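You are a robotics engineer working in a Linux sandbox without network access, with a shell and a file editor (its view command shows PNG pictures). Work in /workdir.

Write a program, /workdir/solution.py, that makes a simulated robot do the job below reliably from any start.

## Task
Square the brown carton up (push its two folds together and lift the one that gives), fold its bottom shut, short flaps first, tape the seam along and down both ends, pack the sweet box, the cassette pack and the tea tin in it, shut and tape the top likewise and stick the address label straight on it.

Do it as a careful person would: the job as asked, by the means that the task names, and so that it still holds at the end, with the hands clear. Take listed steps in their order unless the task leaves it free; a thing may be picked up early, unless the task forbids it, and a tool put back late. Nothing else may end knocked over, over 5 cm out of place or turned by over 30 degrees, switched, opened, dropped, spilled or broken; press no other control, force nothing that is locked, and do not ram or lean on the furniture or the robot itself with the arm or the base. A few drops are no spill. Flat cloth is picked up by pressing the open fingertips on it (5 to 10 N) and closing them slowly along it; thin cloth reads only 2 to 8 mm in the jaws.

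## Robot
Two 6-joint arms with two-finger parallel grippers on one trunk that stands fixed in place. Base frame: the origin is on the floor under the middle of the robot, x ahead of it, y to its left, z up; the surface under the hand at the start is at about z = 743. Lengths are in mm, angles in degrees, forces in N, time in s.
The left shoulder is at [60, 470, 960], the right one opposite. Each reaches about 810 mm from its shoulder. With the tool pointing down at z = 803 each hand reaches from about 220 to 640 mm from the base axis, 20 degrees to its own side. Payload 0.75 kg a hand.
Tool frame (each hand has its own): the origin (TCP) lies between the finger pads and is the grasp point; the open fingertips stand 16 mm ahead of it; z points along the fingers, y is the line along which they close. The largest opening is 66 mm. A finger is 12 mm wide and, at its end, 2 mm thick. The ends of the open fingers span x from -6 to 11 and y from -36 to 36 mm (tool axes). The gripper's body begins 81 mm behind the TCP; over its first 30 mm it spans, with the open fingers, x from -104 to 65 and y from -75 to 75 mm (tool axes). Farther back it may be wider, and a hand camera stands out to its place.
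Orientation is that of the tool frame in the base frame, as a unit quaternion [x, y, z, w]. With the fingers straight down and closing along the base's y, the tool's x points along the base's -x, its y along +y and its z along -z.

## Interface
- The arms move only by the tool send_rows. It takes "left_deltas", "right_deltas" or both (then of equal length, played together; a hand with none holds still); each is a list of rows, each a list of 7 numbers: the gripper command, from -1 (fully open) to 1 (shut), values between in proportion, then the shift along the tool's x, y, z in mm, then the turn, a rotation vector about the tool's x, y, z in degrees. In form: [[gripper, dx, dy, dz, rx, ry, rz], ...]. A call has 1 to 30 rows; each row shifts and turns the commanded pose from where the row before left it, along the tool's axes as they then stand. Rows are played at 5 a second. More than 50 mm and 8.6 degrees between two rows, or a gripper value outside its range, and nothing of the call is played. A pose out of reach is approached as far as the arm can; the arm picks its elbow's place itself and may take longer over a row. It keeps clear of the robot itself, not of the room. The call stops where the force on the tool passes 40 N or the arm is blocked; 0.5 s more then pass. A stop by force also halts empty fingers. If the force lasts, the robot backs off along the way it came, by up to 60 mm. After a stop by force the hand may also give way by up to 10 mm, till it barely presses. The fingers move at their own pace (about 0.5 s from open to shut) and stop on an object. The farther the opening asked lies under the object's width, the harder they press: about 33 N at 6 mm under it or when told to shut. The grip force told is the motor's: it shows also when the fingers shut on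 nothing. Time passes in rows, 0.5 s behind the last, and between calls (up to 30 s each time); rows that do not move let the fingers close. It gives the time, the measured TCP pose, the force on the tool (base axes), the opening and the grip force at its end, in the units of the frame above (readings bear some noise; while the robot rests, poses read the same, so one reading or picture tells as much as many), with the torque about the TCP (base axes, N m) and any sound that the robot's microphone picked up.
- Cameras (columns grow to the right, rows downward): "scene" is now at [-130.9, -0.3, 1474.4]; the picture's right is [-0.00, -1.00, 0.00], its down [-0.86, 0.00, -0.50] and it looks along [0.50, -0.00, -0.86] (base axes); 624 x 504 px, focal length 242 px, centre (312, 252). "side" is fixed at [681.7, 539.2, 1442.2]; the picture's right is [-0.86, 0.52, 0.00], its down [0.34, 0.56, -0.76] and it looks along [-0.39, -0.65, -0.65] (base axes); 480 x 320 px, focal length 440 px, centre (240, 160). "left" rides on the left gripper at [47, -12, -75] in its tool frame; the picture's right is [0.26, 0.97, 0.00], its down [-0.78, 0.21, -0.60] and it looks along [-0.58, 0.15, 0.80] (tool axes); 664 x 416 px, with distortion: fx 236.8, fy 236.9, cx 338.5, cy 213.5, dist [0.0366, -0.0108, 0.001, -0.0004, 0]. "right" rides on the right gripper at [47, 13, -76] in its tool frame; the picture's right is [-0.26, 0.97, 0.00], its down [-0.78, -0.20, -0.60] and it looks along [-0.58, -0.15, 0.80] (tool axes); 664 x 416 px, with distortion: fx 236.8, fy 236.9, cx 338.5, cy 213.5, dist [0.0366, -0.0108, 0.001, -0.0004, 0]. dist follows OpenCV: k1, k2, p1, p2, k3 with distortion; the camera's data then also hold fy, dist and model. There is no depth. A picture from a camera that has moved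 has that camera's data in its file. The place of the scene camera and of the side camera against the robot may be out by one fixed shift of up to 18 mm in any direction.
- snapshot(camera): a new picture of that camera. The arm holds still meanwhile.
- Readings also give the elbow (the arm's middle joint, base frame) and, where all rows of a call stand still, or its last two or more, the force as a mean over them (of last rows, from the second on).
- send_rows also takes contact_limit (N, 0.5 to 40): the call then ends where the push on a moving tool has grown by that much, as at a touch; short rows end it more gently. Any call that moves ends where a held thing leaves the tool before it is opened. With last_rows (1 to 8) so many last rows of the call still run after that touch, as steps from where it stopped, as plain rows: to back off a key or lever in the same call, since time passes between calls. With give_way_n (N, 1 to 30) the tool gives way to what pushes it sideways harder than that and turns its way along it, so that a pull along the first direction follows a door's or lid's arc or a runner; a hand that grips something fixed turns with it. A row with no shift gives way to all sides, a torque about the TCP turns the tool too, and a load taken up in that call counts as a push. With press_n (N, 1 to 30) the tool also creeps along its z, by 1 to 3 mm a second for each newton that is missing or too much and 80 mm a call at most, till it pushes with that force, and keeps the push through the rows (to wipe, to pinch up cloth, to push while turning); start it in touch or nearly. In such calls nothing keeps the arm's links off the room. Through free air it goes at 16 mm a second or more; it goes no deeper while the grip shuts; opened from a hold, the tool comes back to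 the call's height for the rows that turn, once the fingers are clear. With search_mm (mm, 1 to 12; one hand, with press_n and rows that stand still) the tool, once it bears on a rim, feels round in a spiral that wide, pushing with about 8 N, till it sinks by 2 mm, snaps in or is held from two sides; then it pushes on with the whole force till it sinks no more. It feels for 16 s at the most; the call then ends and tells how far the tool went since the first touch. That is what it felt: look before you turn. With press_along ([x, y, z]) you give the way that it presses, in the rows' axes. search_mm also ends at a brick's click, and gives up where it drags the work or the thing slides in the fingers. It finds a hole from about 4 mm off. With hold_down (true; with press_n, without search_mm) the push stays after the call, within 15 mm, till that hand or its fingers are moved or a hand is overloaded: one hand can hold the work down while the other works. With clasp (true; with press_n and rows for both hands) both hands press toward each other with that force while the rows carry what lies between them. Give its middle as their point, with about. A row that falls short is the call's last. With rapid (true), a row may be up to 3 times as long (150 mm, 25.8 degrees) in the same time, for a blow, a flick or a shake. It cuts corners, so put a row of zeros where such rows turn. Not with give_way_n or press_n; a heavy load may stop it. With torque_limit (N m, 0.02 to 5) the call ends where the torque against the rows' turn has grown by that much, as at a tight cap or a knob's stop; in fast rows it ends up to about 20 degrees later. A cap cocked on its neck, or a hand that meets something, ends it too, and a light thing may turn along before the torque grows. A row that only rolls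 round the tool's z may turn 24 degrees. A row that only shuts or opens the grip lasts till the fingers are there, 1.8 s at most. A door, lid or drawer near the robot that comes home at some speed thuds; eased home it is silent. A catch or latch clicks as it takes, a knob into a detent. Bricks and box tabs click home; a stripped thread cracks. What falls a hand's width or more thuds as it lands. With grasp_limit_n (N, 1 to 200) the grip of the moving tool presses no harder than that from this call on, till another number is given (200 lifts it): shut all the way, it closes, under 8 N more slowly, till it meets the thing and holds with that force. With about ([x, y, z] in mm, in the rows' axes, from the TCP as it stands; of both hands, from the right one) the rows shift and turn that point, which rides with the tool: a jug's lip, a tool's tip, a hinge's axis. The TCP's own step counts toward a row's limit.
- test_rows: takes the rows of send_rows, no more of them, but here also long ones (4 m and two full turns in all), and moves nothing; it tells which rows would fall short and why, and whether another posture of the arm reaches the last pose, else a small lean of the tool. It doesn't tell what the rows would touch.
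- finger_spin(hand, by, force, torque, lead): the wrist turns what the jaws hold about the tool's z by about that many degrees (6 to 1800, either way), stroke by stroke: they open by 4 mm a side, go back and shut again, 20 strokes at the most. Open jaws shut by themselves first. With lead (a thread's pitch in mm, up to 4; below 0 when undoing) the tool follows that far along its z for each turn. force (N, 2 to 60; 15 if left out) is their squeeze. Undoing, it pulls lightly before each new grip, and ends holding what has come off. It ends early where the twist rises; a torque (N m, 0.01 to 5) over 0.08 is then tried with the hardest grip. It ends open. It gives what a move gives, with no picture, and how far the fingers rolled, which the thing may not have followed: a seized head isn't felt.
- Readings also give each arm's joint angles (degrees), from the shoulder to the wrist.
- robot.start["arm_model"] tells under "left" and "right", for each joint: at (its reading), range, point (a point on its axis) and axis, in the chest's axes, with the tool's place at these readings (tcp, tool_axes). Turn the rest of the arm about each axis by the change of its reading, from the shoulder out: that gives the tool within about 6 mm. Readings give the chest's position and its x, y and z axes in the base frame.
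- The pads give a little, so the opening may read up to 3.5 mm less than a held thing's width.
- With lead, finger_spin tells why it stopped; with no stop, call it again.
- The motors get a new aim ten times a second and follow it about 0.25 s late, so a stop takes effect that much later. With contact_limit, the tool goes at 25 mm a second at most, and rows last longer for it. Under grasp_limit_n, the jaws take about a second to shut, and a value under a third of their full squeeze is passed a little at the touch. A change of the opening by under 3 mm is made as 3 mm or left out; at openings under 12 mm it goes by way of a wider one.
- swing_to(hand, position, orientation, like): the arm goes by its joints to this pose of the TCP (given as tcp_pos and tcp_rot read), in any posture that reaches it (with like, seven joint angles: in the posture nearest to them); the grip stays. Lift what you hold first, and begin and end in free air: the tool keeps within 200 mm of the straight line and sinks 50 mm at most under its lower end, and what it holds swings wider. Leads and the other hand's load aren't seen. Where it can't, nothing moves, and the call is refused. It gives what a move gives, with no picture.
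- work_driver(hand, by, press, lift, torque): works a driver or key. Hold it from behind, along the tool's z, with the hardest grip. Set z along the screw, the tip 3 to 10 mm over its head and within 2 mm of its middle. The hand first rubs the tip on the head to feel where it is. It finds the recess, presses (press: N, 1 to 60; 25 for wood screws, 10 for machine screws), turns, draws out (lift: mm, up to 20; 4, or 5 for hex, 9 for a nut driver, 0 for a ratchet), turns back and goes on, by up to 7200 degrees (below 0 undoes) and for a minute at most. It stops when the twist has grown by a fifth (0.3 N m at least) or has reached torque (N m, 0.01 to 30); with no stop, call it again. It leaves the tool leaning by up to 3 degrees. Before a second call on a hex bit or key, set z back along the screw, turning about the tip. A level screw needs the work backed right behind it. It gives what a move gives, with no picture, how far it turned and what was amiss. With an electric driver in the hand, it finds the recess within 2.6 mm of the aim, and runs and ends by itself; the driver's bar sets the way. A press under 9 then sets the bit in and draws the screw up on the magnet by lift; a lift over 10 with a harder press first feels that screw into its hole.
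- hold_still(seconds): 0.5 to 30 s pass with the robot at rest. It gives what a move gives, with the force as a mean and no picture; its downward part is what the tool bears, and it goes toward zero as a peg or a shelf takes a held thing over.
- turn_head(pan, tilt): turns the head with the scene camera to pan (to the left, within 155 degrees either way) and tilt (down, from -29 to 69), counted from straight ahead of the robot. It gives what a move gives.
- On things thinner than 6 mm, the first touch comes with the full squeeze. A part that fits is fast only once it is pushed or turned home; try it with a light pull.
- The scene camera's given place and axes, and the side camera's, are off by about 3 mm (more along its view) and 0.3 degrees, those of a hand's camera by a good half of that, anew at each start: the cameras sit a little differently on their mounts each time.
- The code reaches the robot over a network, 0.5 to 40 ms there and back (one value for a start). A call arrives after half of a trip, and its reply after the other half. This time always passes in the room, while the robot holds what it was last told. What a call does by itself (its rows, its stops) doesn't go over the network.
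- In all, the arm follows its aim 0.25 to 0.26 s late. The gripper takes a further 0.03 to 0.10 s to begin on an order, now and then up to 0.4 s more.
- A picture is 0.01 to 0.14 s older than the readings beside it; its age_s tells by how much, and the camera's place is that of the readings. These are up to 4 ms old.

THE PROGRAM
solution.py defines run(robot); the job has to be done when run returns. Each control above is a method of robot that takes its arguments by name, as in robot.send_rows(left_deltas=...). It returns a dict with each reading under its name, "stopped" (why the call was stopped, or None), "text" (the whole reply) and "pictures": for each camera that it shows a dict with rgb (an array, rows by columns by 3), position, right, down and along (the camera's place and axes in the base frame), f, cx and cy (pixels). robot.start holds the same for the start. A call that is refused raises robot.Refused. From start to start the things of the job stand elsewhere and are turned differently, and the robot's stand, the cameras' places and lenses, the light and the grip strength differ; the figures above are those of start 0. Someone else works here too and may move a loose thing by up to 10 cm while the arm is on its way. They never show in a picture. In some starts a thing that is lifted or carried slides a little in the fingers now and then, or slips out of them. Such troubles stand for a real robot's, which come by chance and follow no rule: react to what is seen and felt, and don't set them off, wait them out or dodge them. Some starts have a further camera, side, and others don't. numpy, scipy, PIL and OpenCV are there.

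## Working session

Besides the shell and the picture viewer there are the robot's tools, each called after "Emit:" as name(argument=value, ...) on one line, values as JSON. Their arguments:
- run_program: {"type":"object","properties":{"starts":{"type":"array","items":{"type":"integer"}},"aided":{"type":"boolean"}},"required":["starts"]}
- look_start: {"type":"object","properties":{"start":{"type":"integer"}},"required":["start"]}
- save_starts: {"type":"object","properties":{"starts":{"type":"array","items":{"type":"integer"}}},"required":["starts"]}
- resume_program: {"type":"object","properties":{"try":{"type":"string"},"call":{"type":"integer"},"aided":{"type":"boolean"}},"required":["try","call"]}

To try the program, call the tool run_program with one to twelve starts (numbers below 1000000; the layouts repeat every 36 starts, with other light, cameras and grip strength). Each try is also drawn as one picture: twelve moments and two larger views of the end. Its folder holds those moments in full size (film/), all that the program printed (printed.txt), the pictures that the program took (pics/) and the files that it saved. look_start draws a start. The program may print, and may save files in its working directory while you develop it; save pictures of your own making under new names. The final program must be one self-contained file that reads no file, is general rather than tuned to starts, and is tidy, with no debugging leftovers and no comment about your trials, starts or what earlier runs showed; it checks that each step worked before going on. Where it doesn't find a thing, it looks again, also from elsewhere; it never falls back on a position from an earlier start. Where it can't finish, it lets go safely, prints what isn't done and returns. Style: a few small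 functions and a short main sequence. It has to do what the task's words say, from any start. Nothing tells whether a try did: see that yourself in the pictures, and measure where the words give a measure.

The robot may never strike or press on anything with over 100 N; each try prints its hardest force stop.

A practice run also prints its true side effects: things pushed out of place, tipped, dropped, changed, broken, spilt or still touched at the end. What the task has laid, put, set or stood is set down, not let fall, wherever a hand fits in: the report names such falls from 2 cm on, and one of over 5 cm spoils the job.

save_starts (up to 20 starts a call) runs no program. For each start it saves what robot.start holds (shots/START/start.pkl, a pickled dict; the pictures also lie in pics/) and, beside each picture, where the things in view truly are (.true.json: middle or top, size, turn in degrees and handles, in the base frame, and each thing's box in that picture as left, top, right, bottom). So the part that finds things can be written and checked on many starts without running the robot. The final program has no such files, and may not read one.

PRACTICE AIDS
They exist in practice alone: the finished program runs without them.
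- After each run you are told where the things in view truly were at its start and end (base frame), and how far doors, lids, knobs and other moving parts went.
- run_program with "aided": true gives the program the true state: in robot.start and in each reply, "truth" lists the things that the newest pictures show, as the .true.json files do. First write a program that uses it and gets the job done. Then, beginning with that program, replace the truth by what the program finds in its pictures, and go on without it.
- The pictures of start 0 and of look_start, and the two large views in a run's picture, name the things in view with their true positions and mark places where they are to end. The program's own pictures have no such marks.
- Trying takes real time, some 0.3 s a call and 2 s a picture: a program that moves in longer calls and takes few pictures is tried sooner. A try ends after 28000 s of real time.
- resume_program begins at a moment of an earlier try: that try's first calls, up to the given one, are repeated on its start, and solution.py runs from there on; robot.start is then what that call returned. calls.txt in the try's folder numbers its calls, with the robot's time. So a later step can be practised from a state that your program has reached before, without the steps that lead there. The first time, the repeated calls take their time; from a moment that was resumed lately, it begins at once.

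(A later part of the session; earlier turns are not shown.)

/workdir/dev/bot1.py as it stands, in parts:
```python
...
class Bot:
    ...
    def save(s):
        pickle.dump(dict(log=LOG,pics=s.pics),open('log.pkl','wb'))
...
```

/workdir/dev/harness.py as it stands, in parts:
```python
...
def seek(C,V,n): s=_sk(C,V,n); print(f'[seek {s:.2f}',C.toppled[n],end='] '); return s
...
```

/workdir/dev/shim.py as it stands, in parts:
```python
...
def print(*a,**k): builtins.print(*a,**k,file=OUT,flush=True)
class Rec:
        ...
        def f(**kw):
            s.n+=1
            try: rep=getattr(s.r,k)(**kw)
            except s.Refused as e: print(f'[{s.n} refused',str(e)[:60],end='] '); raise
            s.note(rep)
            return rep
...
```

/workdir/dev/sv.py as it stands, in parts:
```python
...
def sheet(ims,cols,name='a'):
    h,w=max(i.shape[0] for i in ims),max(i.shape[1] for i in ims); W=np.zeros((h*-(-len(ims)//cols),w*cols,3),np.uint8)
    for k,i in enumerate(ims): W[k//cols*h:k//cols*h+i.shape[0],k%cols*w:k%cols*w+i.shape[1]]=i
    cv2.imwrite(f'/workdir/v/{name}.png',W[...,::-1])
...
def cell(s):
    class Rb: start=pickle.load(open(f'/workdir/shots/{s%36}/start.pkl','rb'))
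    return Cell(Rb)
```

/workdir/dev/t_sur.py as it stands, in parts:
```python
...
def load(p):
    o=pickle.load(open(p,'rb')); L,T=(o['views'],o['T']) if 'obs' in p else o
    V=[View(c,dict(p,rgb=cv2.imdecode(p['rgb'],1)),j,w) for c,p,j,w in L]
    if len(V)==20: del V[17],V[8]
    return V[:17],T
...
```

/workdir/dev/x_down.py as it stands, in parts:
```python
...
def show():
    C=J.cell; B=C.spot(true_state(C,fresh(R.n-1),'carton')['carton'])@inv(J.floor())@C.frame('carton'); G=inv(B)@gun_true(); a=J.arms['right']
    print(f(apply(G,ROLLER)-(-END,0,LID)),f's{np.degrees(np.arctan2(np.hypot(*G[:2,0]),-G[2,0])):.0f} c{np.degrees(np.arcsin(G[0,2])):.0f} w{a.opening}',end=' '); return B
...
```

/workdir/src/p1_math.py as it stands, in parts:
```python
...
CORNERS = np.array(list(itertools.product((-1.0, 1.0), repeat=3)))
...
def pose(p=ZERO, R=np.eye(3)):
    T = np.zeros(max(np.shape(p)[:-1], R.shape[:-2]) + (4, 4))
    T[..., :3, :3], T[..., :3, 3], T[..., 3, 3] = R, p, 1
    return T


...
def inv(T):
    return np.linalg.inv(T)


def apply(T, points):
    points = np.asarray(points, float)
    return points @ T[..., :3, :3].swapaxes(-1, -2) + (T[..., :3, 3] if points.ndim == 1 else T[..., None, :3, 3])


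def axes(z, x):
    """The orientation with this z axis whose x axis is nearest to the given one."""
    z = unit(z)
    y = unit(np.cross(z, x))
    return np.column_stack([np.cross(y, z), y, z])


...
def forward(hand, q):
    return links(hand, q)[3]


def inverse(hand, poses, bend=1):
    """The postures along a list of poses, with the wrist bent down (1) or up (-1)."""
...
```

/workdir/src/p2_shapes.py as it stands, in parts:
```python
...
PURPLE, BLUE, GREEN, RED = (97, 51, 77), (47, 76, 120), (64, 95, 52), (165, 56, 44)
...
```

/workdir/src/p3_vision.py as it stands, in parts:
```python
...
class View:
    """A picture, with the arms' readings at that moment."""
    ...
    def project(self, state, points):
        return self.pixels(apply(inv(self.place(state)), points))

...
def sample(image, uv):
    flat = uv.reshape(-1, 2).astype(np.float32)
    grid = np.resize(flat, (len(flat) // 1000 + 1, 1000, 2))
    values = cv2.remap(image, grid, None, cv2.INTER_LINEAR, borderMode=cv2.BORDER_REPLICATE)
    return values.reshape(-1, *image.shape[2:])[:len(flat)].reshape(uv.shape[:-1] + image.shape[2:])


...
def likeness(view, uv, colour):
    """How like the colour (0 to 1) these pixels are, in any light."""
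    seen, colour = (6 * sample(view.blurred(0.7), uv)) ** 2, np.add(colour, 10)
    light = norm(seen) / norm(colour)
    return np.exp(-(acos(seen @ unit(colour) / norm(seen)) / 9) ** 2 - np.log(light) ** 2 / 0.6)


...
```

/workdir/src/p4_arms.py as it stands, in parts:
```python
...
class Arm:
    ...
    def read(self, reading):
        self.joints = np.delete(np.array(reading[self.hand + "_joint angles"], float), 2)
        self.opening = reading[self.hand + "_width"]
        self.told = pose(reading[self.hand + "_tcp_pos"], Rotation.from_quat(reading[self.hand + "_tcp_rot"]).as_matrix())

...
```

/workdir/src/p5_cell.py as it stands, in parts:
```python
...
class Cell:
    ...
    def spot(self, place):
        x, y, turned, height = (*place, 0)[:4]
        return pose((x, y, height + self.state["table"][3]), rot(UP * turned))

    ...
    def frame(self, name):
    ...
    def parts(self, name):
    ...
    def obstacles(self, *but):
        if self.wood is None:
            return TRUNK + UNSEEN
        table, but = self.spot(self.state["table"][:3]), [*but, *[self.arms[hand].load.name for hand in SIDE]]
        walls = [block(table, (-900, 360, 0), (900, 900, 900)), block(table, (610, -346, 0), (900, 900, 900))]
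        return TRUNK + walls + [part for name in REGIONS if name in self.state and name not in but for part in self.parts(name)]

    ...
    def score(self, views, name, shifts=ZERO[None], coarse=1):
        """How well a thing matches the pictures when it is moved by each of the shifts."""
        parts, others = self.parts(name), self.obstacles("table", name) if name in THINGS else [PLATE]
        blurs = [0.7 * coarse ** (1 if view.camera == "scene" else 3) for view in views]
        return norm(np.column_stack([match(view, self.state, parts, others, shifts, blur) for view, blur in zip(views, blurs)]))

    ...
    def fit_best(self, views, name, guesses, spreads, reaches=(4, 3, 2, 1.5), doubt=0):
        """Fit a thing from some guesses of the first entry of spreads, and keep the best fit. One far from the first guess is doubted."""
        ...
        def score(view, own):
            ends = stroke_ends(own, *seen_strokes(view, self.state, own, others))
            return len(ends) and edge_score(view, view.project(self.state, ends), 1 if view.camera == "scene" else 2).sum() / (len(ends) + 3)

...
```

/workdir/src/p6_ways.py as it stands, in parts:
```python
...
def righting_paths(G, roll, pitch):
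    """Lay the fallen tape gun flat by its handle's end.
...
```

View /workdir/runs/139_start425/film.png

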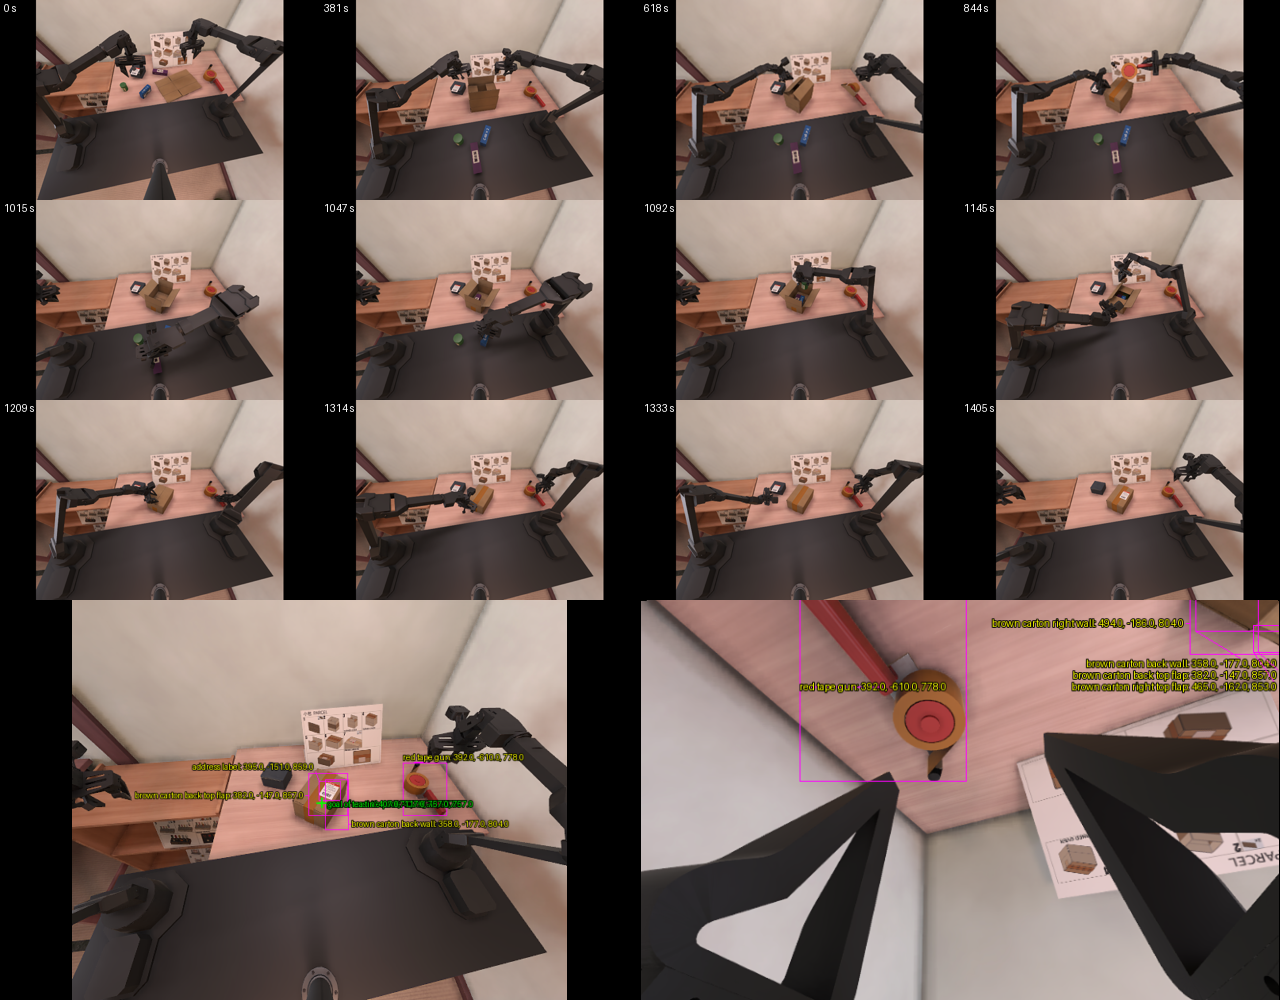

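Emit:
run_program(starts=[428,425], aided=true)

```text
start 428: the program ran to its end; ended at 1074 s after 542 calls; force stops 0; side effects: none; picture: runs/140_start428/film.png
truly, at the start (base frame, mm): brown carton middle [457.0, -144.0, 748.0], turned -109.0 degrees; sweet box middle [356.0, 95.0, 764.0], turned -111.0 degrees; brown carton inside top [413.0, -128.0, 825.0], turned -109.0 degrees; cassette pack middle [410.0, 289.0, 781.0], turned 103.0 degrees; tea tin middle [483.0, 170.0, 781.0], turned 24.0 degrees; address label middle [602.0, 117.0, 821.0], turned -90.0 degrees; brown carton front bottom flap middle [371.0, -113.0, 748.0], turned to 0.0 degrees (shut 90.0, open 0.0); brown carton left bottom flap middle [386.0, -81.0, 755.0], turned to 0.0 degrees (shut 90.0, open 0.0); brown carton back bottom flap middle [321.0, -255.0, 757.0], turned to 0.0 degrees (shut 90.0, open 0.0); brown carton left wall middle [469.0, -110.0, 755.0], turned to 2.0 degrees (shut 90.0, open 0.0); brown carton back wall middle [407.0, -285.0, 757.0], turned to 178.0 degrees (shut 90.0, open 0.0); brown carton left top flap middle [551.0, -140.0, 755.0], turned to 0.0 degrees (shut 90.0, open 0.0); brown carton front top flap middle [543.0, -174.0, 748.0], turned to 0.0 degrees (shut 90.0, open 0.0); brown carton back top flap middle [493.0, -315.0, 757.0], turned to 0.0 degrees (shut 90.0, open 0.0); label feeder middle [640.0, 117.0, 784.0], turned -90.0 degrees; brown carton leaflet middle [714.0, -207.0, 879.0], turned -99.0 degrees
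truly, at the end (base frame, mm): brown carton middle [456.0, -53.0, 801.0], turned -39.0 degrees; address label middle [433.0, -85.0, 856.0], turned -130.0 degrees; red tape gun middle [426.0, -555.0, 775.0], turned 7.0 degrees; brown carton back wall middle [357.0, -170.0, 801.0], turned to 89.2 degrees (shut 90.0, open 0.0); brown carton back top flap middle [381.0, -141.0, 854.0], turned to 90.2 degrees (shut 90.0, open 0.0); brown carton right top flap middle [464.0, -158.0, 851.0], turned to 89.9 degrees (shut 90.0, open 0.0)
truly, parts that move: brown carton front bottom flap turns from 90 (shut) to 0 (open) degrees: 0 at the start, 0 to 90.7 on the way, 90 at the end; brown carton left bottom flap turns from 90 (shut) to 0 (open) degrees: 0 at the start, 0 to 161.5 on the way, 89.7 at the end; brown carton back bottom flap turns from 90 (shut) to 0 (open) degrees: 0 at the start, 0 to 90.9 on the way, 90 at the end; brown carton left wall turns from 90 (shut) to 0 (open) degrees: 2 at the start, 2 to 135 on the way, 90.8 at the end; brown carton back wall turns from 90 (shut) to 0 (open) degrees: 178 at the start, 45 to 178 on the way, 89.2 at the end; brown carton left top flap turns from 90 (shut) to 0 (open) degrees: 0 at the start, 0 to 91.1 on the way, 89.9 at the end; brown carton front top flap turns from 90 (shut) to 0 (open) degrees: 0 at the start, -92.4 to 90.3 on the way, 90.3 at the end; brown carton back top flap turns from 90 (shut) to 0 (open) degrees: 0 at the start, -99.8 to 90.3 on the way, 90.2 at the end

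start 425: the program did not end by itself; ended at 1083 s after 547 calls; force stops 0; side effects: carton front top is still touched; pc gun is still touched; picture: runs/140_start425/film.png
truly, at the start (base frame, mm): brown carton middle [367.0, -205.0, 751.0], turned -73.0 degrees; sweet box middle [563.0, -138.0, 767.0], turned 71.0 degrees; brown carton inside top [322.0, -219.0, 828.0], turned -73.0 degrees; cassette pack middle [342.0, 30.0, 784.0], turned -46.0 degrees; tea tin middle [425.0, 212.0, 784.0], turned -13.0 degrees; address label middle [559.0, 97.0, 824.0], turned -116.0 degrees; brown carton back wall middle [412.0, -348.0, 760.0], turned to 178.0 degrees (shut 90.0, open 0.0); brown carton back top flap middle [499.0, -321.0, 760.0], turned to 0.0 degrees (shut 90.0, open 0.0); brown carton back bottom flap middle [324.0, -375.0, 760.0], turned to 0.0 degrees (shut 90.0, open 0.0); brown carton left wall middle [357.0, -171.0, 757.0], turned to 2.0 degrees (shut 90.0, open 0.0); brown carton front top flap middle [455.0, -178.0, 751.0], turned to 0.0 degrees (shut 90.0, open 0.0); brown carton front bottom flap middle [280.0, -232.0, 751.0], turned to 0.0 degrees (shut 90.0, open 0.0); brown carton left top flap middle [441.0, -146.0, 757.0], turned to 0.0 degrees (shut 90.0, open 0.0); brown carton left bottom flap middle [274.0, -197.0, 757.0], turned to 0.0 degrees (shut 90.0, open 0.0); brown carton leaflet middle [733.0, -293.0, 882.0], turned -91.0 degrees; red tape gun middle [390.0, -611.0, 778.0], turned 3.0 degrees
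truly, at the end (base frame, mm): brown carton middle [457.0, -64.0, 804.0], turned -40.0 degrees; sweet box middle [400.0, -84.0, 774.0], turned 149.0 degrees; brown carton inside top [408.0, -123.0, 757.0], turned -40.0 degrees; cassette pack middle [364.0, -125.0, 791.0], turned -34.0 degrees; tea tin middle [450.0, -178.0, 791.0], turned -53.0 degrees; address label middle [559.0, 97.0, 824.0], turned -116.0 degrees; brown carton front top flap middle [432.0, -93.0, 857.0], turned to 90.3 degrees (shut 90.0, open 0.0); brown carton left top flap middle [350.0, -75.0, 853.0], turned to 90.0 degrees (shut 90.0, open 0.0); red tape gun middle [393.0, -224.0, 1051.0], turned 79.0 degrees; brown carton back top flap middle [381.0, -151.0, 857.0], turned to 90.3 degrees (shut 90.0, open 0.0); brown carton left wall middle [321.0, -51.0, 804.0], turned to 90.6 degrees (shut 90.0, open 0.0); brown carton front bottom flap middle [432.0, -93.0, 751.0], turned to 90.0 degrees (shut 90.0, open 0.0); brown carton left bottom flap middle [350.0, -75.0, 755.0], turned to 89.7 degrees (shut 90.0, open 0.0); brown carton back wall middle [357.0, -181.0, 804.0], turned to 89.4 degrees (shut 90.0, open 0.0); brown carton back bottom flap middle [381.0, -151.0, 751.0], turned to 90.0 degrees (shut 90.0, open 0.0); label feeder middle [594.0, 80.0, 787.0], turned -116.0 degrees
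truly, parts that move: brown carton back wall turns from 90 (shut) to 0 (open) degrees: 178 at the start, 45 to 178 on the way, 89.4 at the end; brown carton back top flap turns from 90 (shut) to 0 (open) degrees: 0 at the start, -102.6 to 90.3 on the way, 90.3 at the end; brown carton back bottom flap turns from 90 (shut) to 0 (open) degrees: 0 at the start, 0 to 91 on the way, 90 at the end; brown carton left wall turns from 90 (shut) to 0 (open) degrees: 2 at the start, 2 to 135 on the way, 90.6 at the end; brown carton front top flap turns from 90 (shut) to 0 (open) degrees: 0 at the start, -95.2 to 90.3 on the way, 90.3 at the end; brown carton front bottom flap turns from 90 (shut) to 0 (open) degrees: 0 at the start, 0 to 90.8 on the way, 90 at the end; brown carton left top flap turns from 90 (shut) to 0 (open) degrees: 0 at the start, 0 to 93.6 on the way, 90 at the end; brown carton left bottom flap turns from 90 (shut) to 0 (open) degrees: 0 at the start, 0 to 161.8 on the way, 89.7 at the end
```

```bash
cd /workdir && cp bak/final139.py solution.py; uptime; ps aux --sort=-%cpu | head -5 | cut -c1-160; cat runs/140_start428/printed.txt | cut -c1-1200; echo; cat runs/140_start425/printed.txt | cut -c1-1200
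```

```text
 10:04:40 up 1 day,  9:58,  0 users,  load average: 0.35, 0.19, 0.19
USER       PID %CPU %MEM    VSZ   RSS TTY      STAT START   TIME COMMAND
root     19804  0.4  0.0      0     0 ?        I    Jan04   3:26 [kdamond.0]
root         1  0.4  0.4  70536 16912 ?        S<Ll Jan04   9:28 /process_api --firecracker-init --addr 0.0.0.0:2024 --max-ws-buffer-size 32768 --block-local-co
root     28211  0.0  0.0      0     0 ?        I    09:55   0:00 [kworker/1:3-cgroup_pidlist_destroy]
```

```bash
cd /workdir && ls -la runs/140_start428 | head -12; ls runs/140_start428 | wc -l; ls -la --time-style=full-iso runs/140_start428 | grep -E "ck|log" | awk '{print $7,$9}' | sort | cut -c1-8,19-40 | tr '\n' ' '; cat o2; ./o2 140 | cut -c1-900; cat dev/dog.py
```

```text
total 23136
drwxr-xr-x   4 agent agent    4096 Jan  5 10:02 .
drwxr-xr-x 316 agent agent   12288 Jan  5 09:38 ..
-rw-r--r--   1 agent agent   11569 Jan  1  1970 calls.txt
-rw-r--r--   1 agent agent    4073 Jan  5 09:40 ck1.pkl
-rw-r--r--   1 agent agent    4225 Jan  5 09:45 ck10.pkl
-rw-r--r--   1 agent agent    4225 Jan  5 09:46 ck11.pkl
-rw-r--r--   1 agent agent    4156 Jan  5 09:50 ck12.pkl
-rw-r--r--   1 agent agent    4288 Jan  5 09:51 ck13.pkl
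-rw-r--r--   1 agent agent    4229 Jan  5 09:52 ck14.pkl
-rw-r--r--   1 agent agent    4229 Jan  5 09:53 ck15.pkl
-rw-r--r--   1 agent agent    4107 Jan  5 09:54 ck16.pkl
111
09:40:30 ck1.pkl 09:41:09 ck2.pkl 09:41:43 ck3.pkl 09:42:19 ck4.pkl 09:42:19 ck5.pkl 09:42:19 ck6.pkl 09:42:19 ck7.pkl 09:43:41 ck8.pkl 09:44:44 ck9.pkl 09:45:27 ck10.pkl 09:46:09 ck11.pkl 09:50:58 ck12.pkl 09:51:27 ck13.pkl 09:52:34 ck14.pkl 09:53:49 ck15.pkl 09:54:40 ck16.pkl 09:55:19 ck17.pkl 09:56:01 ck18.pkl 09:56:58 ck19.pkl 10:01:05 ck20.pkl 10:01:05 ck21.pkl 10:01:05 ck22.pkl 10:02:04 ck23.pkl 10:02:13 ck24.pkl #!/bin/bash
# compact logs
cd /workdir; N=${1:-$(ls -dt runs/* | head -1 | xargs basename | cut -c1-3)}
for d in $(ls -dv runs/${N}_start${2:-*}); do echo "== $(basename $d)"; python3 - $d/out.txt <<'P'
import re,sys
s=open(sys.argv[1]).read().replace('\n',' ')
s=re.sub(r'\[\d+ (rip|snap|, )+\]','',s); s=re.sub(r'( plan \S+)( \(.*?\)){3}',r'\1',s); s=re.sub(r' dz \S+','',s); s=re.sub(r' +',' ',s)
s=re.sub(r'(\d+:\w+@\d+ )+(\d+:\w+@\d+)',r'\2',s); s=re.sub(r'stopped in row|the force on the tool passed its limit|it found no way there; nothing moved','',s)
s=re.sub(r'g\([-\d ]*\) ','',s); s=re.sub(r'(\d+:\w+@\d+ )+(\d+:\w+@\d+)',r'\2',s)
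print(s[:int(__import__('os').environ.get('W',900))])
P
done; date
== 140_start425
0:survey@1 tea (-2 4 0) leaf(1 -4 0) plan 5 3:shelve@90 o11 held sweet slid (12 -1 20) err (-42 28 22) FAILED the sweet box has shifted under the hand shelve pick [o12 swee moved 63] 9:roll@186 r(0 2 -1) 10:tuck@202 t90 t93 11:tape@216 [flaps (88 90 48 93) (0 94 49 92)] FAILED the flaps do not stay folded tape shut check_flaps o33 carto (89) (53 91 51 93) (419 -104 -41) err (1) (-51 3 0 -1) (1 -1 -1 0) 13:roll@327 r(5 -2 -1) 19:tape@456 [495 left] FAILED the tape gun is not where it should be fetch_gun bring approach [seek 0.86 None] [seek 1.13 None] o75 sought tape (566 -494 86 0) None [571.0, -493.0, 778.0] 86.0 0 
== 140_start428
0:survey@1 tape(6 2 0) plan 7 9:roll@167 r(0 2 -1) 10:tuck@184 [195 left] [196 left] t90 t90 13:roll@297 r(-5 0 0) 19:tape@425 o74 held tape slid (-12 -2 10) err (6 -2 2) 24:park@535 cpu 83 t 1073.9 
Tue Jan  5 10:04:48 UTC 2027
import threading as _th, os as _os
_dog=_th.Timer(900,lambda:_os._exit(3)); _dog.daemon=True; _dog.start()
```

```bash
cd /workdir && cat > dev/t_428.py <<'E'
exec(open('/workdir/dev/ev.py').read())
import json
from PIL import Image
ck=pickle.load(open('/workdir/runs/140_start428/ck20.pkl','rb'))
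C=cell(0); C.state.update(ck['cell'].pop('state')); C.__dict__.update(ck['cell'])
# mount of the right camera, from a logged view
for p in sorted(glob.glob('/workdir/runs/140_start428/obs0*.pkl')):
    o=pickle.load(open(p,'rb'))
    for c,pic,j,w in o['views']:
        if c=='right': M=inv(forward(c,j[c]))@pose(pic['position'],axes(pic['along'],pic['right']))
    if o['step']==19 and o['kind']=='held': JL_=o['views'][0][2]['left']
def pic(n):
    p='/workdir/runs/139_start428/pics/'+n; d=json.load(open(p+'.json')); d['rgb']=np.array(Image.open(p+'.png').convert('RGB')); return d
def jr(d):
    T=pose(d['position'],axes(d['along'],d['right']))@inv(M); return max((inverse('right',T[None],b)[0] for b in(1,-1)),key=leeway)
def views(s,*rs):
    R=[pic(f'{r}_right') for r in rs]; W=dict(left=66,right=66)
    return [View('scene',pic(f'{s}_scene'),dict(left=JL_,right=jr(R[0])),W)]+[View('right',d,dict(left=JL_,right=jr(d)),W) for d in R]
SETS=[views(512,513,515,518),views(521,522,524,527),views(530,531,533,535),views(537,538,540,542),views(545,546,549,551)]
n='tape gun'
if __name__=='__main__':
  ims=[]
  for V in SETS[:3]:
    t=time.time(); s=C.seek(V[:2],n); print(f'{s:.2f}',C.toppled[n],C.state[n],round(time.time()-t))
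    ims+=[show(V[0],C.state,C.parts(n),2.5,(380,170,624,330)),show(V[1],C.state,C.parts(n))]
    C.toppled[n]=(180,2); s=C.fit_best(V[:2],n,[np.array([369,-619,61,0.])],{n:(20,20,8,0)}); print(' true',f'{s:.2f}',C.state[n],[round(float(C.score([v],n)[0]),2) for v in V])
    ims+=[show(V[1],C.state,C.parts(n))]
  print(C.state['table']); sheet(ims,3)
E
OMP_NUM_THREADS=1 timeout 300 python3 dev/t_428.py
```

```text
0.35 (90, -7) [ 330.9 -724.2   -2.7    0. ] 8
 true 0.44 [ 372.2 -617.7   59.1    0. ] [0.34, 0.28, 0.08, 0.23]
0.35 (180, 2) [ 332.4 -734.9  337.7    0. ] 8
 true 0.31 [ 373.6 -617.4   60.2    0. ] [0.24, 0.2, 0.11, 0.2]
0.30 (180, 2) [ 370.4 -617.4   58.1    0. ] 8
 true 0.32 [ 370.6 -617.4   58.4    0. ] [0.32, 0.0, 0.09, 0.19]
[ 555.4 -180.6  -94.9  746.6]
```

View /workdir/v/a.png

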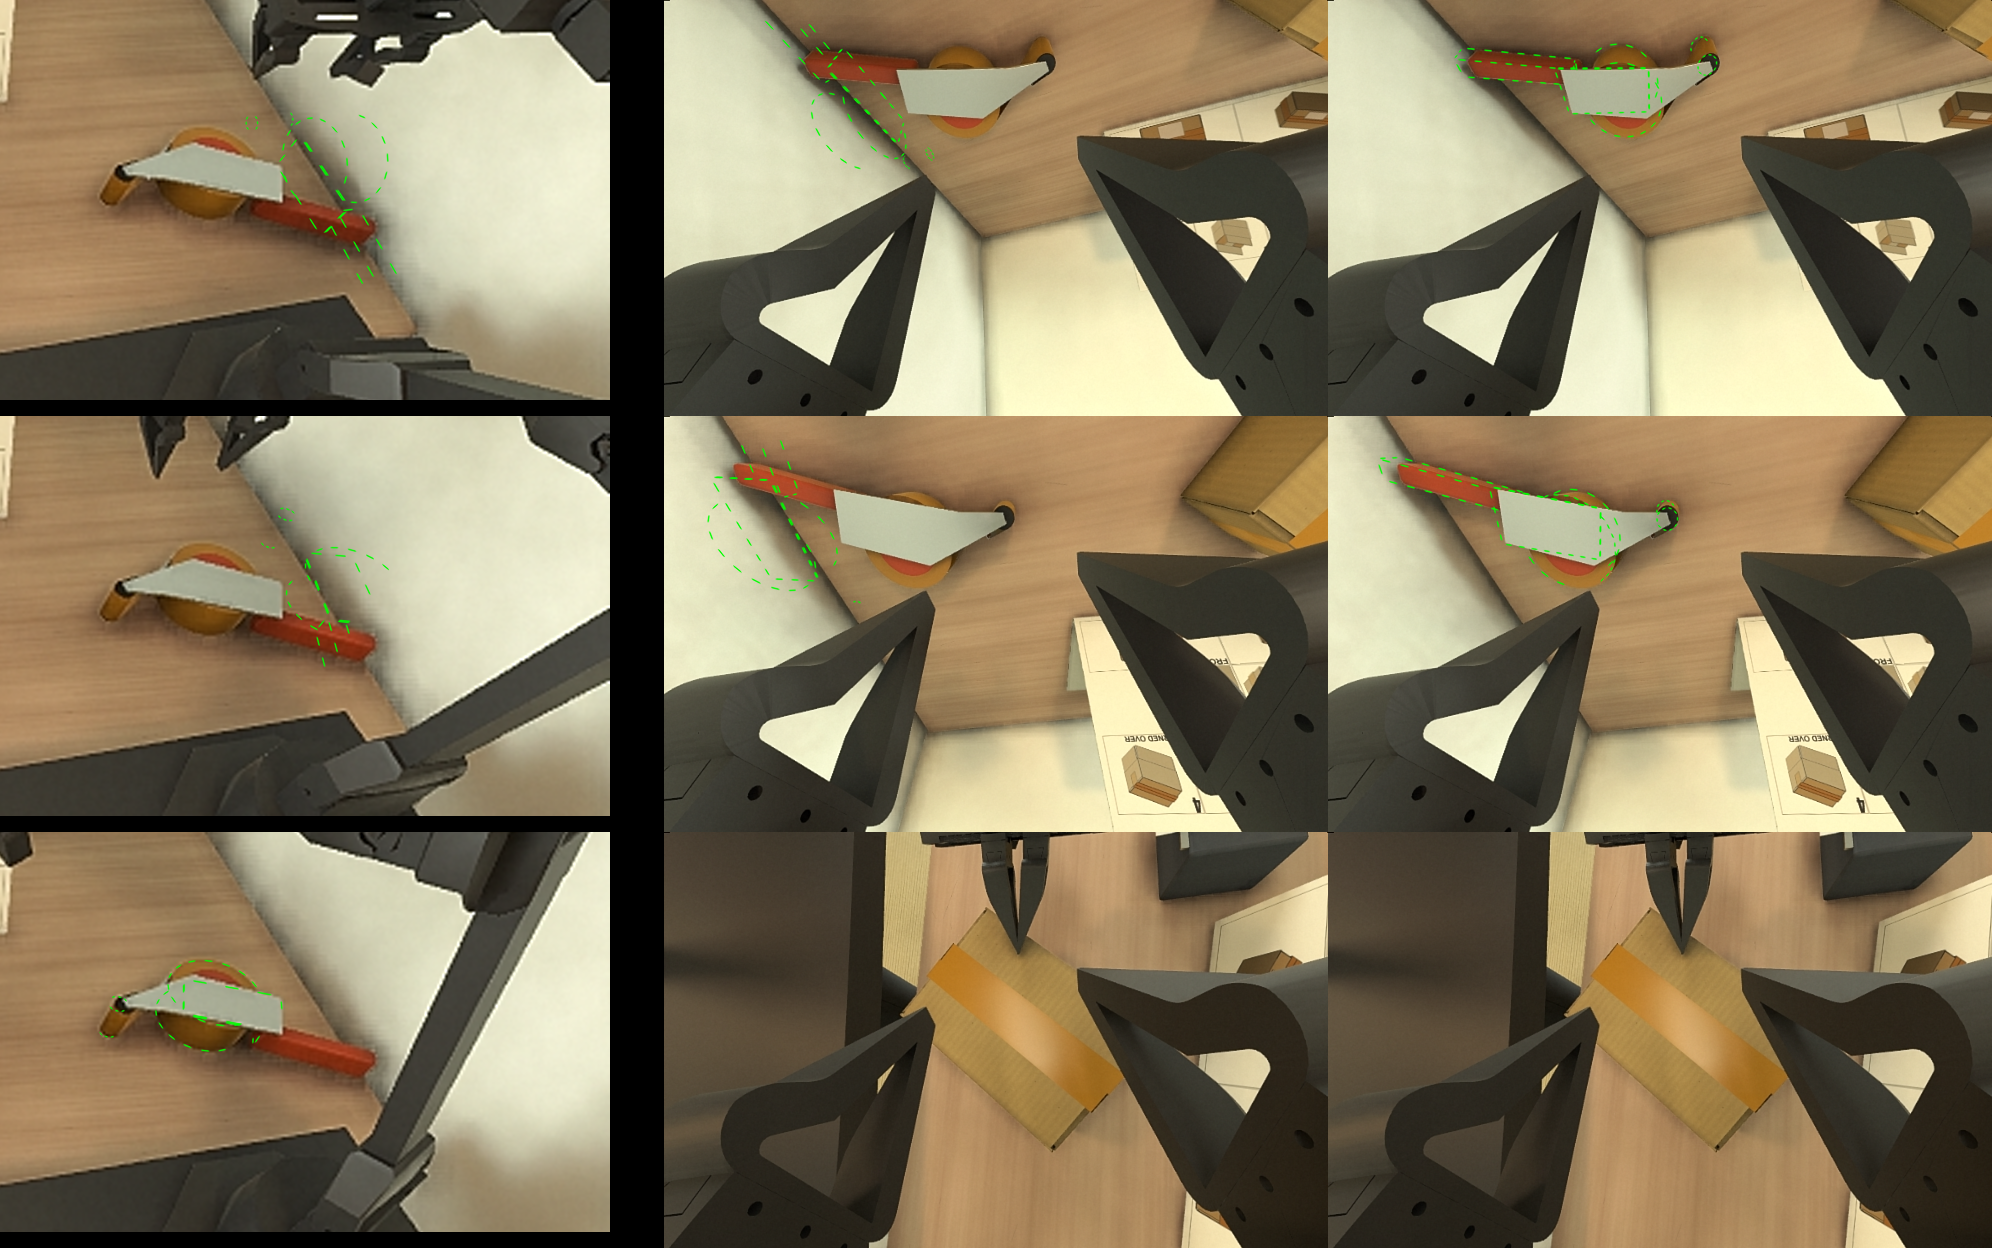

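```bash
cd /workdir && sed -n 1,45p src/p2_shapes.py | cut -c1-190; cat > dev/t_428b.py <<'E'
__name__='x'; exec(open('/workdir/dev/t_428.py').read())
C.toppled[n]=(180,2); C.state[n]=np.array([371,-618,60,0.])
for V in SETS[:2]:
  for v in V[:2]:
    part=C.parts(n)[0]; uv=v.project(C.state,apply(part.T,0.75*CORNERS*part.half))
    print(v.camera,f(likeness(v,uv,RED),2),sample(v.rgb,v.project(C.state,apply(part.T,np.outer([-.5,0,.5],X*part.half[0])))).tolist(),f(likeness(v,v.project(C.state,apply(part.T,np.outer([-.5,0,.5],X*part.half[0]))),RED),2))
print(why(C,'right',list(righting_paths(C.frame(n),180,2)),C.obstacles('table',n)))
print(apply(inv(C.spot(C.state['table'][:3]))@C.frame(n),(-153,-17,28)))
E
OMP_NUM_THREADS=1 timeout 300 python3 dev/t_428b.py
```

```text
# ---------------------------------------------------------------- shapes

# A block's pose, its half sizes, the lines that show on it, and its colour where that helps to find it.
Part = namedtuple("Part", "T half edges colour")
EDGE_ENDS = [(i, j) for i in range(8) for j in range(i) if bin(i ^ j).count("1") == 1]
PURPLE, BLUE, GREEN, RED = (97, 51, 77), (47, 76, 120), (64, 95, 52), (165, 56, 44)
BROWN, BLACK, WHITE = (158, 118, 75), (56, 54, 52), (203, 189, 172)


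def block(T, low, high, colour=None):
    low, high = np.array(low, float), np.array(high, float)
    half = np.abs(high - low) / 2
    return Part(T @ pose((low + high) / 2), half, (CORNERS * half)[EDGE_ENDS], colour)


def drum(T, centre, radius, low, high, colour=None, rims=(1,)):
    angles, half = np.linspace(0, 360, 17 if radius > 20 else 11), (high - low) / 2
    ring = np.column_stack([cos(angles), sin(angles), 0 * angles]) * radius / cos(0.42 * angles[1])
    edges = np.concatenate([np.stack([ring[:-1], ring[1:]], 1) + UP * rim * half for rim in rims])
    return Part(T @ pose([*centre, low + half]), np.array([0.8 * radius, 0.8 * radius, half]), edges, colour)


def balls(radius, *points):
    return np.array([[*point, radius] for point in points], float)


GRIPPER = [((-38, -75, -111), (38, 75, -72)), ((-104, -28, -125), (-38, 28, -75)), ((38, -28, -105), (65, 28, -68))]
LINK_BALLS = [balls(55, (200, 0, 20), (300, 0, 20)), balls(42, *np.outer(range(60, 301, 60), X)),
              balls(38, X * 40, X * 70),
              np.vstack([balls(21, *itertools.product((-19, 19), (-56, -19, 19, 56), [-91])),
                         balls(28, (-80, 0, -100), (-55, 0, -100)), balls(18, (48, 0, -86)),
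                         *[balls(0, *itertools.product(*zip(*box))) for box in GRIPPER]])]
BODY_BALLS = sum(map(len, LINK_BALLS))
PLATE_TOP = 833
PLATE = block(pose(), (-310, -605, 770), (176, 605, PLATE_TOP))
TRUNK = [PLATE, block(pose(), (-250, -45, 830), (-160, 45, 1400)), block(pose(), (-250, -70, 1380), (-80, 70, 1550)),
         *[block(pose(place), (-70, -70, -130), (70, 70, 20)) for place in SHOULDER.values()]]
FINGER_EDGES = np.array([[(8.9, 35.7, 13), (14.6, 47.5, -15)], [(-0.8, 32.5, 13), (-19.5, 37.6, -40)]])     # as a hand's camera sees them


def finger_points(width, side):
    """The corners of a finger in the tool frame."""
    sections = [(16, -6, 7, 2.5), (-38, -12, 22, 25), (-66, -14, 22, 26)]
    return np.array([[x, side * (width / 2 + y), z] for z, a, b, t in sections for x in (a, b) for y in (0, t)])

scene (0.64 0.55 0.00 0.80 0.17 0.49 0.00 0.48) [[142, 60, 36], [147, 66, 42], [122, 51, 30]] (0.81 0.79 0.73)
right (0.75 0.45 0.43 0.79 0.66 0.50 0.16 0.00) [[144, 59, 32], [144, 62, 34], [137, 59, 33]] (0.82 0.77 0.76)
scene (0.81 0.56 0.00 0.84 0.18 0.50 0.00 0.45) [[168, 67, 37], [163, 68, 39], [131, 52, 30]] (0.85 0.85 0.79)
right (0.00 0.01 0.35 0.83 0.00 0.14 0.00 0.00) [[184, 75, 41], [180, 73, 40], [154, 67, 40]] (0.82 0.81 0.79)
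#114:q4@40/41=-6 ball17(356 -850 835)=-53 | #113:q4@40/41=-6 ball28(484 -905 897)=-61 | #37:q4@27/40=-6 ball6(224 -837 931)=-60 | #34:q4@15/40=-6 ball30(246 -856 938)=-47
[ 582.9 -226.2   32.3]
```

```bash
cd /workdir && P=runs/139_start425/pics; awk '$2>=400 && $2<=900' runs/139_start425/calls.txt | awk '{printf "%s:%s:%s ", $1,$2,substr($4,1,2)}' | cut -c1-2600; echo; ls $P | grep scene.png | sort -n | awk -F_ '$1>=235 && $1<=440' | tr '\n' ' '
```

```text
213:406.4:se 214:408.3:se 215:414.1:se 216:414.1:sn 217:414.1:sn 218:414.2:sn 219:418.8:se 220:422.3:ho 221:425.0:se 222:425.0:sn 223:425.0:sn 224:425.1:sn 225:427.4:se 226:428.7:se 227:428.7:sn 228:428.7:sn 229:433.2:se 230:434.7:se 231:434.7:sn 232:434.7:sn 233:434.7:sn 234:442.4:se 235:445.8:se 236:446.9:se 237:446.9:sn 238:446.9:sn 239:450.5:se 240:453.2:se 241:453.3:sn 242:453.3:sn 243:457.4:se 244:458.3:se 245:460.5:se 246:461.3:se 247:463.3:se 248:469.8:se 249:470.5:sw 250:471.3:se 251:472.6:se 252:472.6:sn 253:472.6:sn 254:484.1:se 255:484.1:sn 256:488.6:se 257:488.6:sn 258:503.4:se 259:506.7:se 260:506.7:sn 261:506.7:sn 262:508.9:se 263:511.4:se 264:512.5:se 265:513.4:se 266:515.3:se 267:518.2:se 268:519.0:sw 269:522.4:se 270:523.7:se 271:523.7:sn 272:523.7:sn 273:525.9:se 274:528.2:se 275:531.3:se 276:537.0:se 277:538.4:se 278:540.7:se 279:545.0:se 280:546.1:se 281:546.1:sn 282:546.2:sn 283:557.4:se 284:557.4:sn 285:562.0:se 286:562.0:sn 287:577.5:se 288:579.0:se 289:582.2:se 290:583.4:se 291:586.7:se 292:586.7:sn 293:586.8:sn 294:589.4:se 295:590.1:se 296:592.0:se 297:595.0:se 298:595.7:sw 299:596.4:se 300:597.1:se 301:598.7:se 302:600.7:se 303:607.2:se 304:608.1:se 305:608.9:sw 306:610.2:se 307:611.6:se 308:616.3:se 309:617.6:se 310:621.8:se 311:621.8:sn 312:621.8:sn 313:621.8:sn 314:625.8:se 315:629.3:ho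 316:632.0:se 317:632.0:sn 318:632.1:sn 319:632.1:sn 320:634.8:se 321:636.1:se 322:636.1:sn 323:636.1:sn 324:640.7:se 325:642.5:se 326:642.5:sn 327:642.5:sn 328:642.5:sn 329:649.0:se 330:650.1:se 331:650.1:sn 332:650.1:sn 333:652.3:se 334:654.4:se 335:655.2:se 336:657.1:se 337:660.0:se 338:660.8:sw 339:664.3:se 340:665.8:se 341:665.9:sn 342:665.9:sn 343:666.8:se 344:668.7:se 345:671.4:se 346:672.1:se 347:673.5:se 348:673.5:sn 349:673.5:sn 350:685.3:se 351:685.3:sn 352:689.9:se 353:689.9:sn 354:705.7:se 355:708.0:se 356:708.0:sn 357:708.0:sn 358:710.2:se 359:712.5:se 360:716.4:se 361:717.5:se 362:718.8:se 363:721.4:se 364:725.1:se 365:726.0:se 366:726.0:sn 367:726.1:sn 368:738.1:se 369:738.1:sn 370:742.9:se 371:742.9:sn 372:760.1:se 373:762.0:se 374:762.0:sn 375:762.1:sn 376:764.5:se 377:765.6:se 378:767.3:se 379:768.4:se 380:770.2:se 381:770.2:sn 382:770.2:sn 383:770.2:sn 384:777.3:se 385:778.6:se 386:778.6:sn 387:778.7:sn 388:782.5:se 389:785.2:se 390:785.2:sn 391:785.2:sn 392:789.2:se 393:790.1:se 394:796.7:se 395:798.8:se 396:798.8:sn 397:798.8:sn 398:799.4:sn 399:799.4:sn 400:800.4:se 401:802.1:se 402:808.6:se 403:812.4:se 404:815.1:se 405:821.6:se 406:828.2:se 407:831.1:se 408:837.6:se 409:844.3:se 410:850.2:se 411:850.2:sn 412:850.2:sn 

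239_scene.png 245_scene.png 250_scene.png 254_scene.png 260_scene.png 265_scene.png 275_scene.png 284_scene.png 295_scene.png 305_scene.png 317_scene.png 337_scene.png 343_scene.png 348_scene.png 352_scene.png 357_scene.png 367_scene.png 374_scene.png 382_scene.png 392_scene.png 400_scene.png 407_scene.png 412_scene.png 417_scene.png 422_scene.png 425_scene.png 439_scene.png 
```

```bash
cd /workdir && cat > /tmp/m.py <<'E'
from PIL import Image,ImageDraw
N=[260,265,275,284,295,305,317,337,357,367,374,382,392,400,407,417]
W=Image.new('RGB',(4*400,4*300))
for k,n in enumerate(N):
    im=Image.open(f'/workdir/runs/139_start425/pics/{n}_scene.png').convert('RGB').crop((370,130,570,280)).resize((400,300),Image.BICUBIC); ImageDraw.Draw(im).text((3,3),str(n),fill=(0,0,255)); W.paste(im,(k%4*400,k//4*300))
W.save('/workdir/v/a.png')
E
timeout 60 python3 /tmp/m.py
```

```text
(no output)
```

View /workdir/v/a.png

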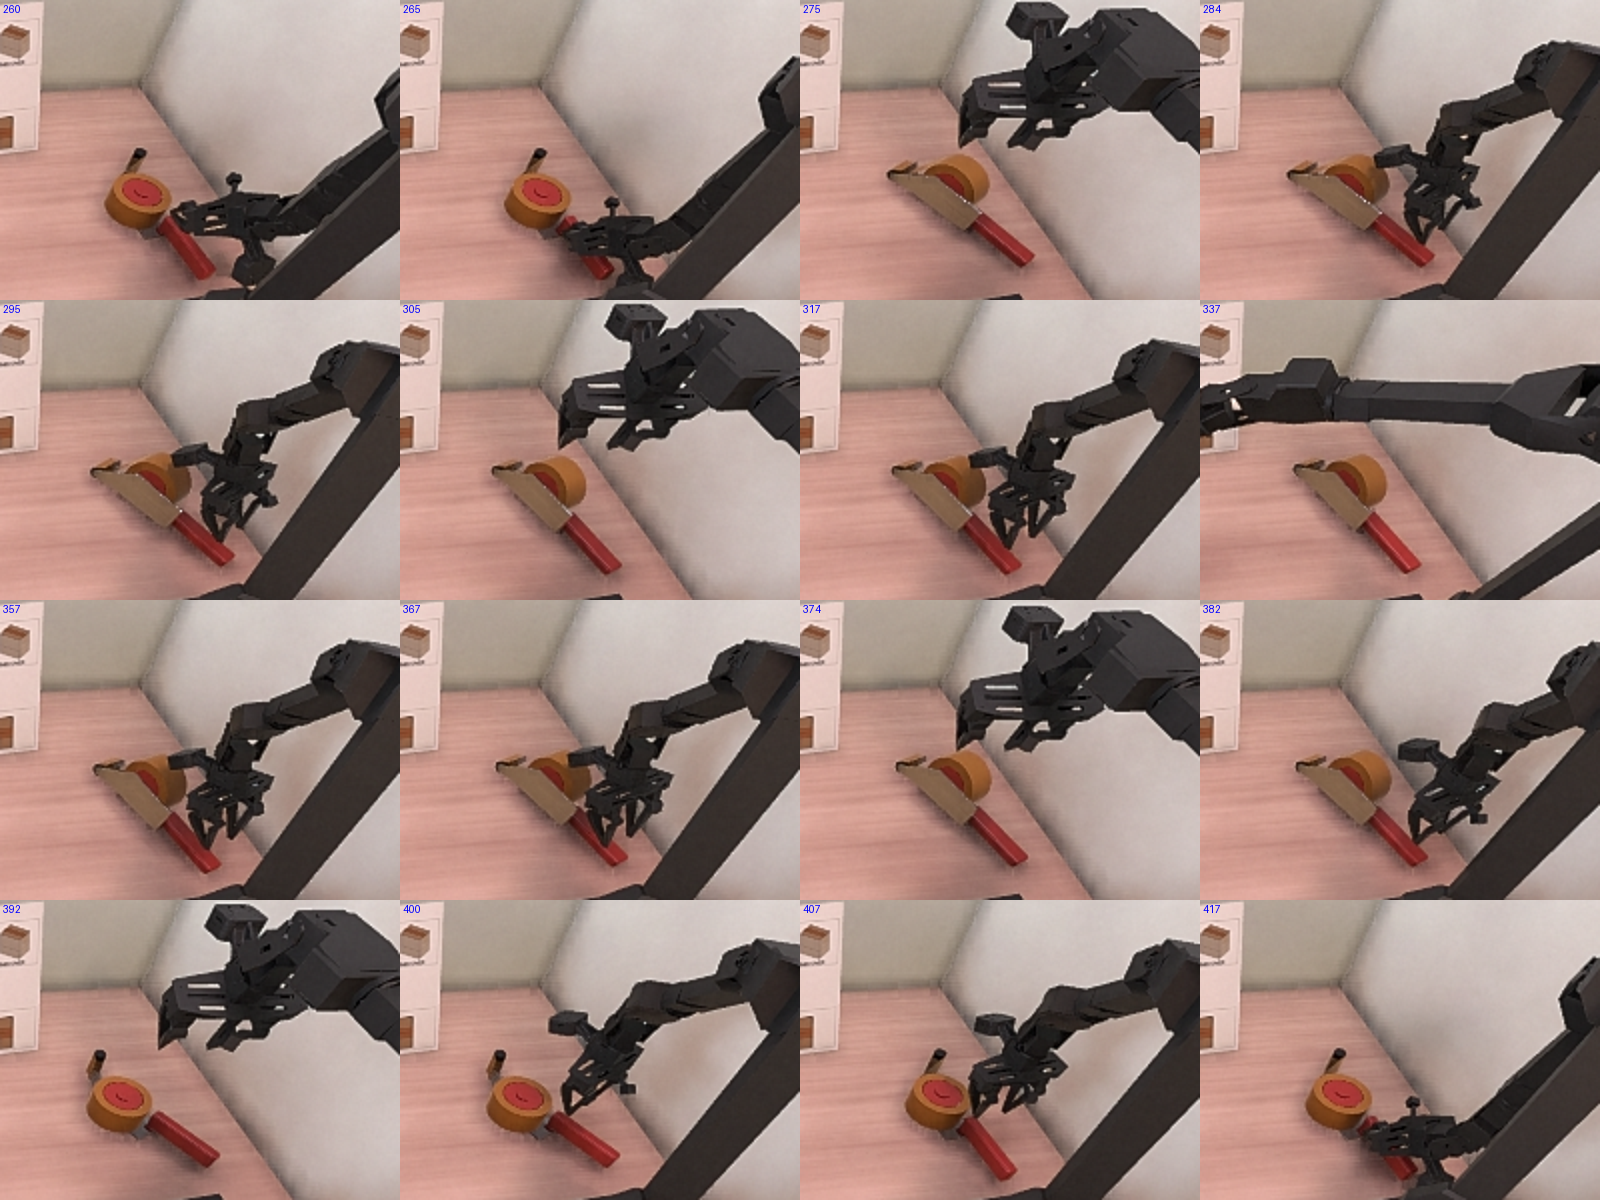

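```bash
cd /workdir && ls runs/139_start425/pics | grep png | sort -n | awk -F_ '$1>=275 && $1<=400' | sed 's/.png//; s/_scene/s/; s/_right/r/; s/_left/l/' | tr '\n' ' '; echo; cat > dev/fallen.py <<'E'
exec(open('/workdir/dev/ev.py').read())
import json
from PIL import Image
n='tape gun'
def replay(start,ck,sets):
    ck=pickle.load(open(f'/workdir/runs/140_start{start}/ck{ck}.pkl','rb')); step=ck['i']-1
    C=cell(0); C.state.update(ck['cell'].pop('state')); C.__dict__.update(ck['cell'])
    for p in sorted(glob.glob(f'/workdir/runs/140_start{start}/obs0*.pkl')):
        o=pickle.load(open(p,'rb'))
        for c,pc,j,w in o['views']:
            if c=='right': M=inv(forward(c,j[c]))@pose(pc['position'],axes(pc['along'],pc['right']))
        if o['step']==step and o['kind']=='held': JL_=o['views'][0][2]['left']
    def pic(k):
        p=f'/workdir/runs/139_start{start}/pics/'+k; d=json.load(open(p+'.json')); d['rgb']=np.array(Image.open(p+'.png').convert('RGB')); return d
    def jr(d):
        T=pose(d['position'],axes(d['along'],d['right']))@inv(M); return max((inverse('right',T[None],b)[0] for b in(1,-1)),key=leeway)
    def views(s,*rs):
        R=[pic(f'{r}_right') for r in rs]; W=dict(left=66,right=66)
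        return [View('scene',pic(f'{s}_scene'),dict(left=JL_,right=jr(R[0])),W)]+[View('right',d,dict(left=JL_,right=jr(d)),W) for d in R]
    return C,[views(*s) for s in sets]
E
cat > /tmp/l.py <<'E'
import pickle,glob,re
for p in sorted(glob.glob('/workdir/runs/1[0-4]*/out.txt')):
    for m in re.finditer(r'o(\d+) sought tape (.*)',open(p).read()): print(p.split('/')[-2].replace('start',''),m[1],m[2][:75])
E
timeout 100 python3 /tmp/l.py
```

```text
275s 276r 278r 280r 284s 285r 295s 296r 305s 306r 308r 310r 317s 318r 337s 338l 339r 343s 344l 345r 348s 349l 352s 353l 354r 357s 358r 367s 368r 374s 375r 377r 379r 382s 383r 392s 393r 395r 397r 400s 
107_22 38  (406 -615 18 0) False [398.0, -623.0, 779.0] 17.0 0
108_9 30  (288 -727 -6 0) False [218.0, -634.0, 774.0] 67.0 175
108_9 36  (288 -727 -6 0) False [206.0, -633.0, 774.0] 65.0 176
108_9 42  (288 -727 -6 0) False [206.0, -633.0, 774.0] 65.0 176
109_21 32  (590 -619 28 0) False [592.0, -619.0, 760.0] 28.0 0
109_21 36  (577 -620 40 0) False [596.0, -638.0, 777.0] 46.0 90
109_21 38  (533 -723 109 0) False [596.0, -638.0, 777.0] 46.0 90
112_9 8  (249 -719 29 0) -90   
113_9 8  (279 -738 354 0) 0 [277.0, -737.0, 776.0] -6.0 0
114_23 3  (518 -512 19 0) 0 [464.0, -631.0, 819.0] -53.0 90
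114_23 5  (518 -512 19 0) -90 [431.0, -573.0, 782.0] -44.0 90
116_2 3  (459 -514 352 0) (-90, 49) [466.0, -511.0, 835.0] -6.0 90
116_21 3  (602 -573 345 0) (180, 2) [602.0, -570.0, 760.0] -13.0 180
116_5 3  (495 -442 52 0) (-90, 49) [497.0, -439.0, 820.0] 55.0 90
117_2 3  (403 -549 17 0) (180, 2) [408.0, -539.0, 776.0] 17.0 175
117_23 3  (539 -497 10 0) (-90, 49) [539.0, -493.0, 819.0] 14.0 90
117_23 5  (539 -582 39 0) None [537.0, -583.0, 761.0] 40.0 0
117_23 9  (519 -468 39 0) (180, 2) [519.0, -466.0, 760.0] 42.0 175
117_23 15  (519 -424 26 0) None [517.0, -423.0, 761.0] 29.0 0
117_23 19  (361 -322 96 0) (180, 2) [360.0, -319.0, 761.0] 97.0 174
117_23 21  (325 -317 95 0) None [326.0, -317.0, 761.0] 95.0 0
117_5 3  (485 -455 59 0) (-90, 49) [486.0, -455.0, 820.0] 59.0 90
118_41 64  (518 -492 47 0) None [517.0, -492.0, 768.0] 47.0 0
118_42 50  (518 -617 8 0) None [524.0, -616.0, 760.0] 9.0 0
119_55 61  (520 -516 23 0) None [518.0, -520.0, 767.0] 23.0 0
119_62 66  (357 -692 39 0) None [354.0, -695.0, 766.0] 38.0 0
128_288 12  (328 -600 -8 0) None [341.0, -602.0, 761.0] -13.0 0
129_2006 62  (538 -535 111 0) None [534.0, -537.0, 763.0] 111.0 0
129_2040 62  (393 -608 310 0) None [400.0, -601.0, 777.0] -50.0 0
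129_2063 28  (471 -374 25 0) None [469.0, -378.0, 772.0] 24.0 0
129_2063 44  (503 -372 37 0) None [504.0, -377.0, 772.0] 36.0 0
129_2063 75  (482 -391 43 0) None [479.0, -395.0, 772.0] 43.0 0
130_366 31  (494 -632 10 0) None [501.0, -626.0, 774.0] 10.0 0
135_415 35  (514 -569 43 0) None [511.0, -573.0, 778.0] 43.0 0
140_425 75  (566 -494 86 0) None [571.0, -493.0, 778.0] 86.0 0
```

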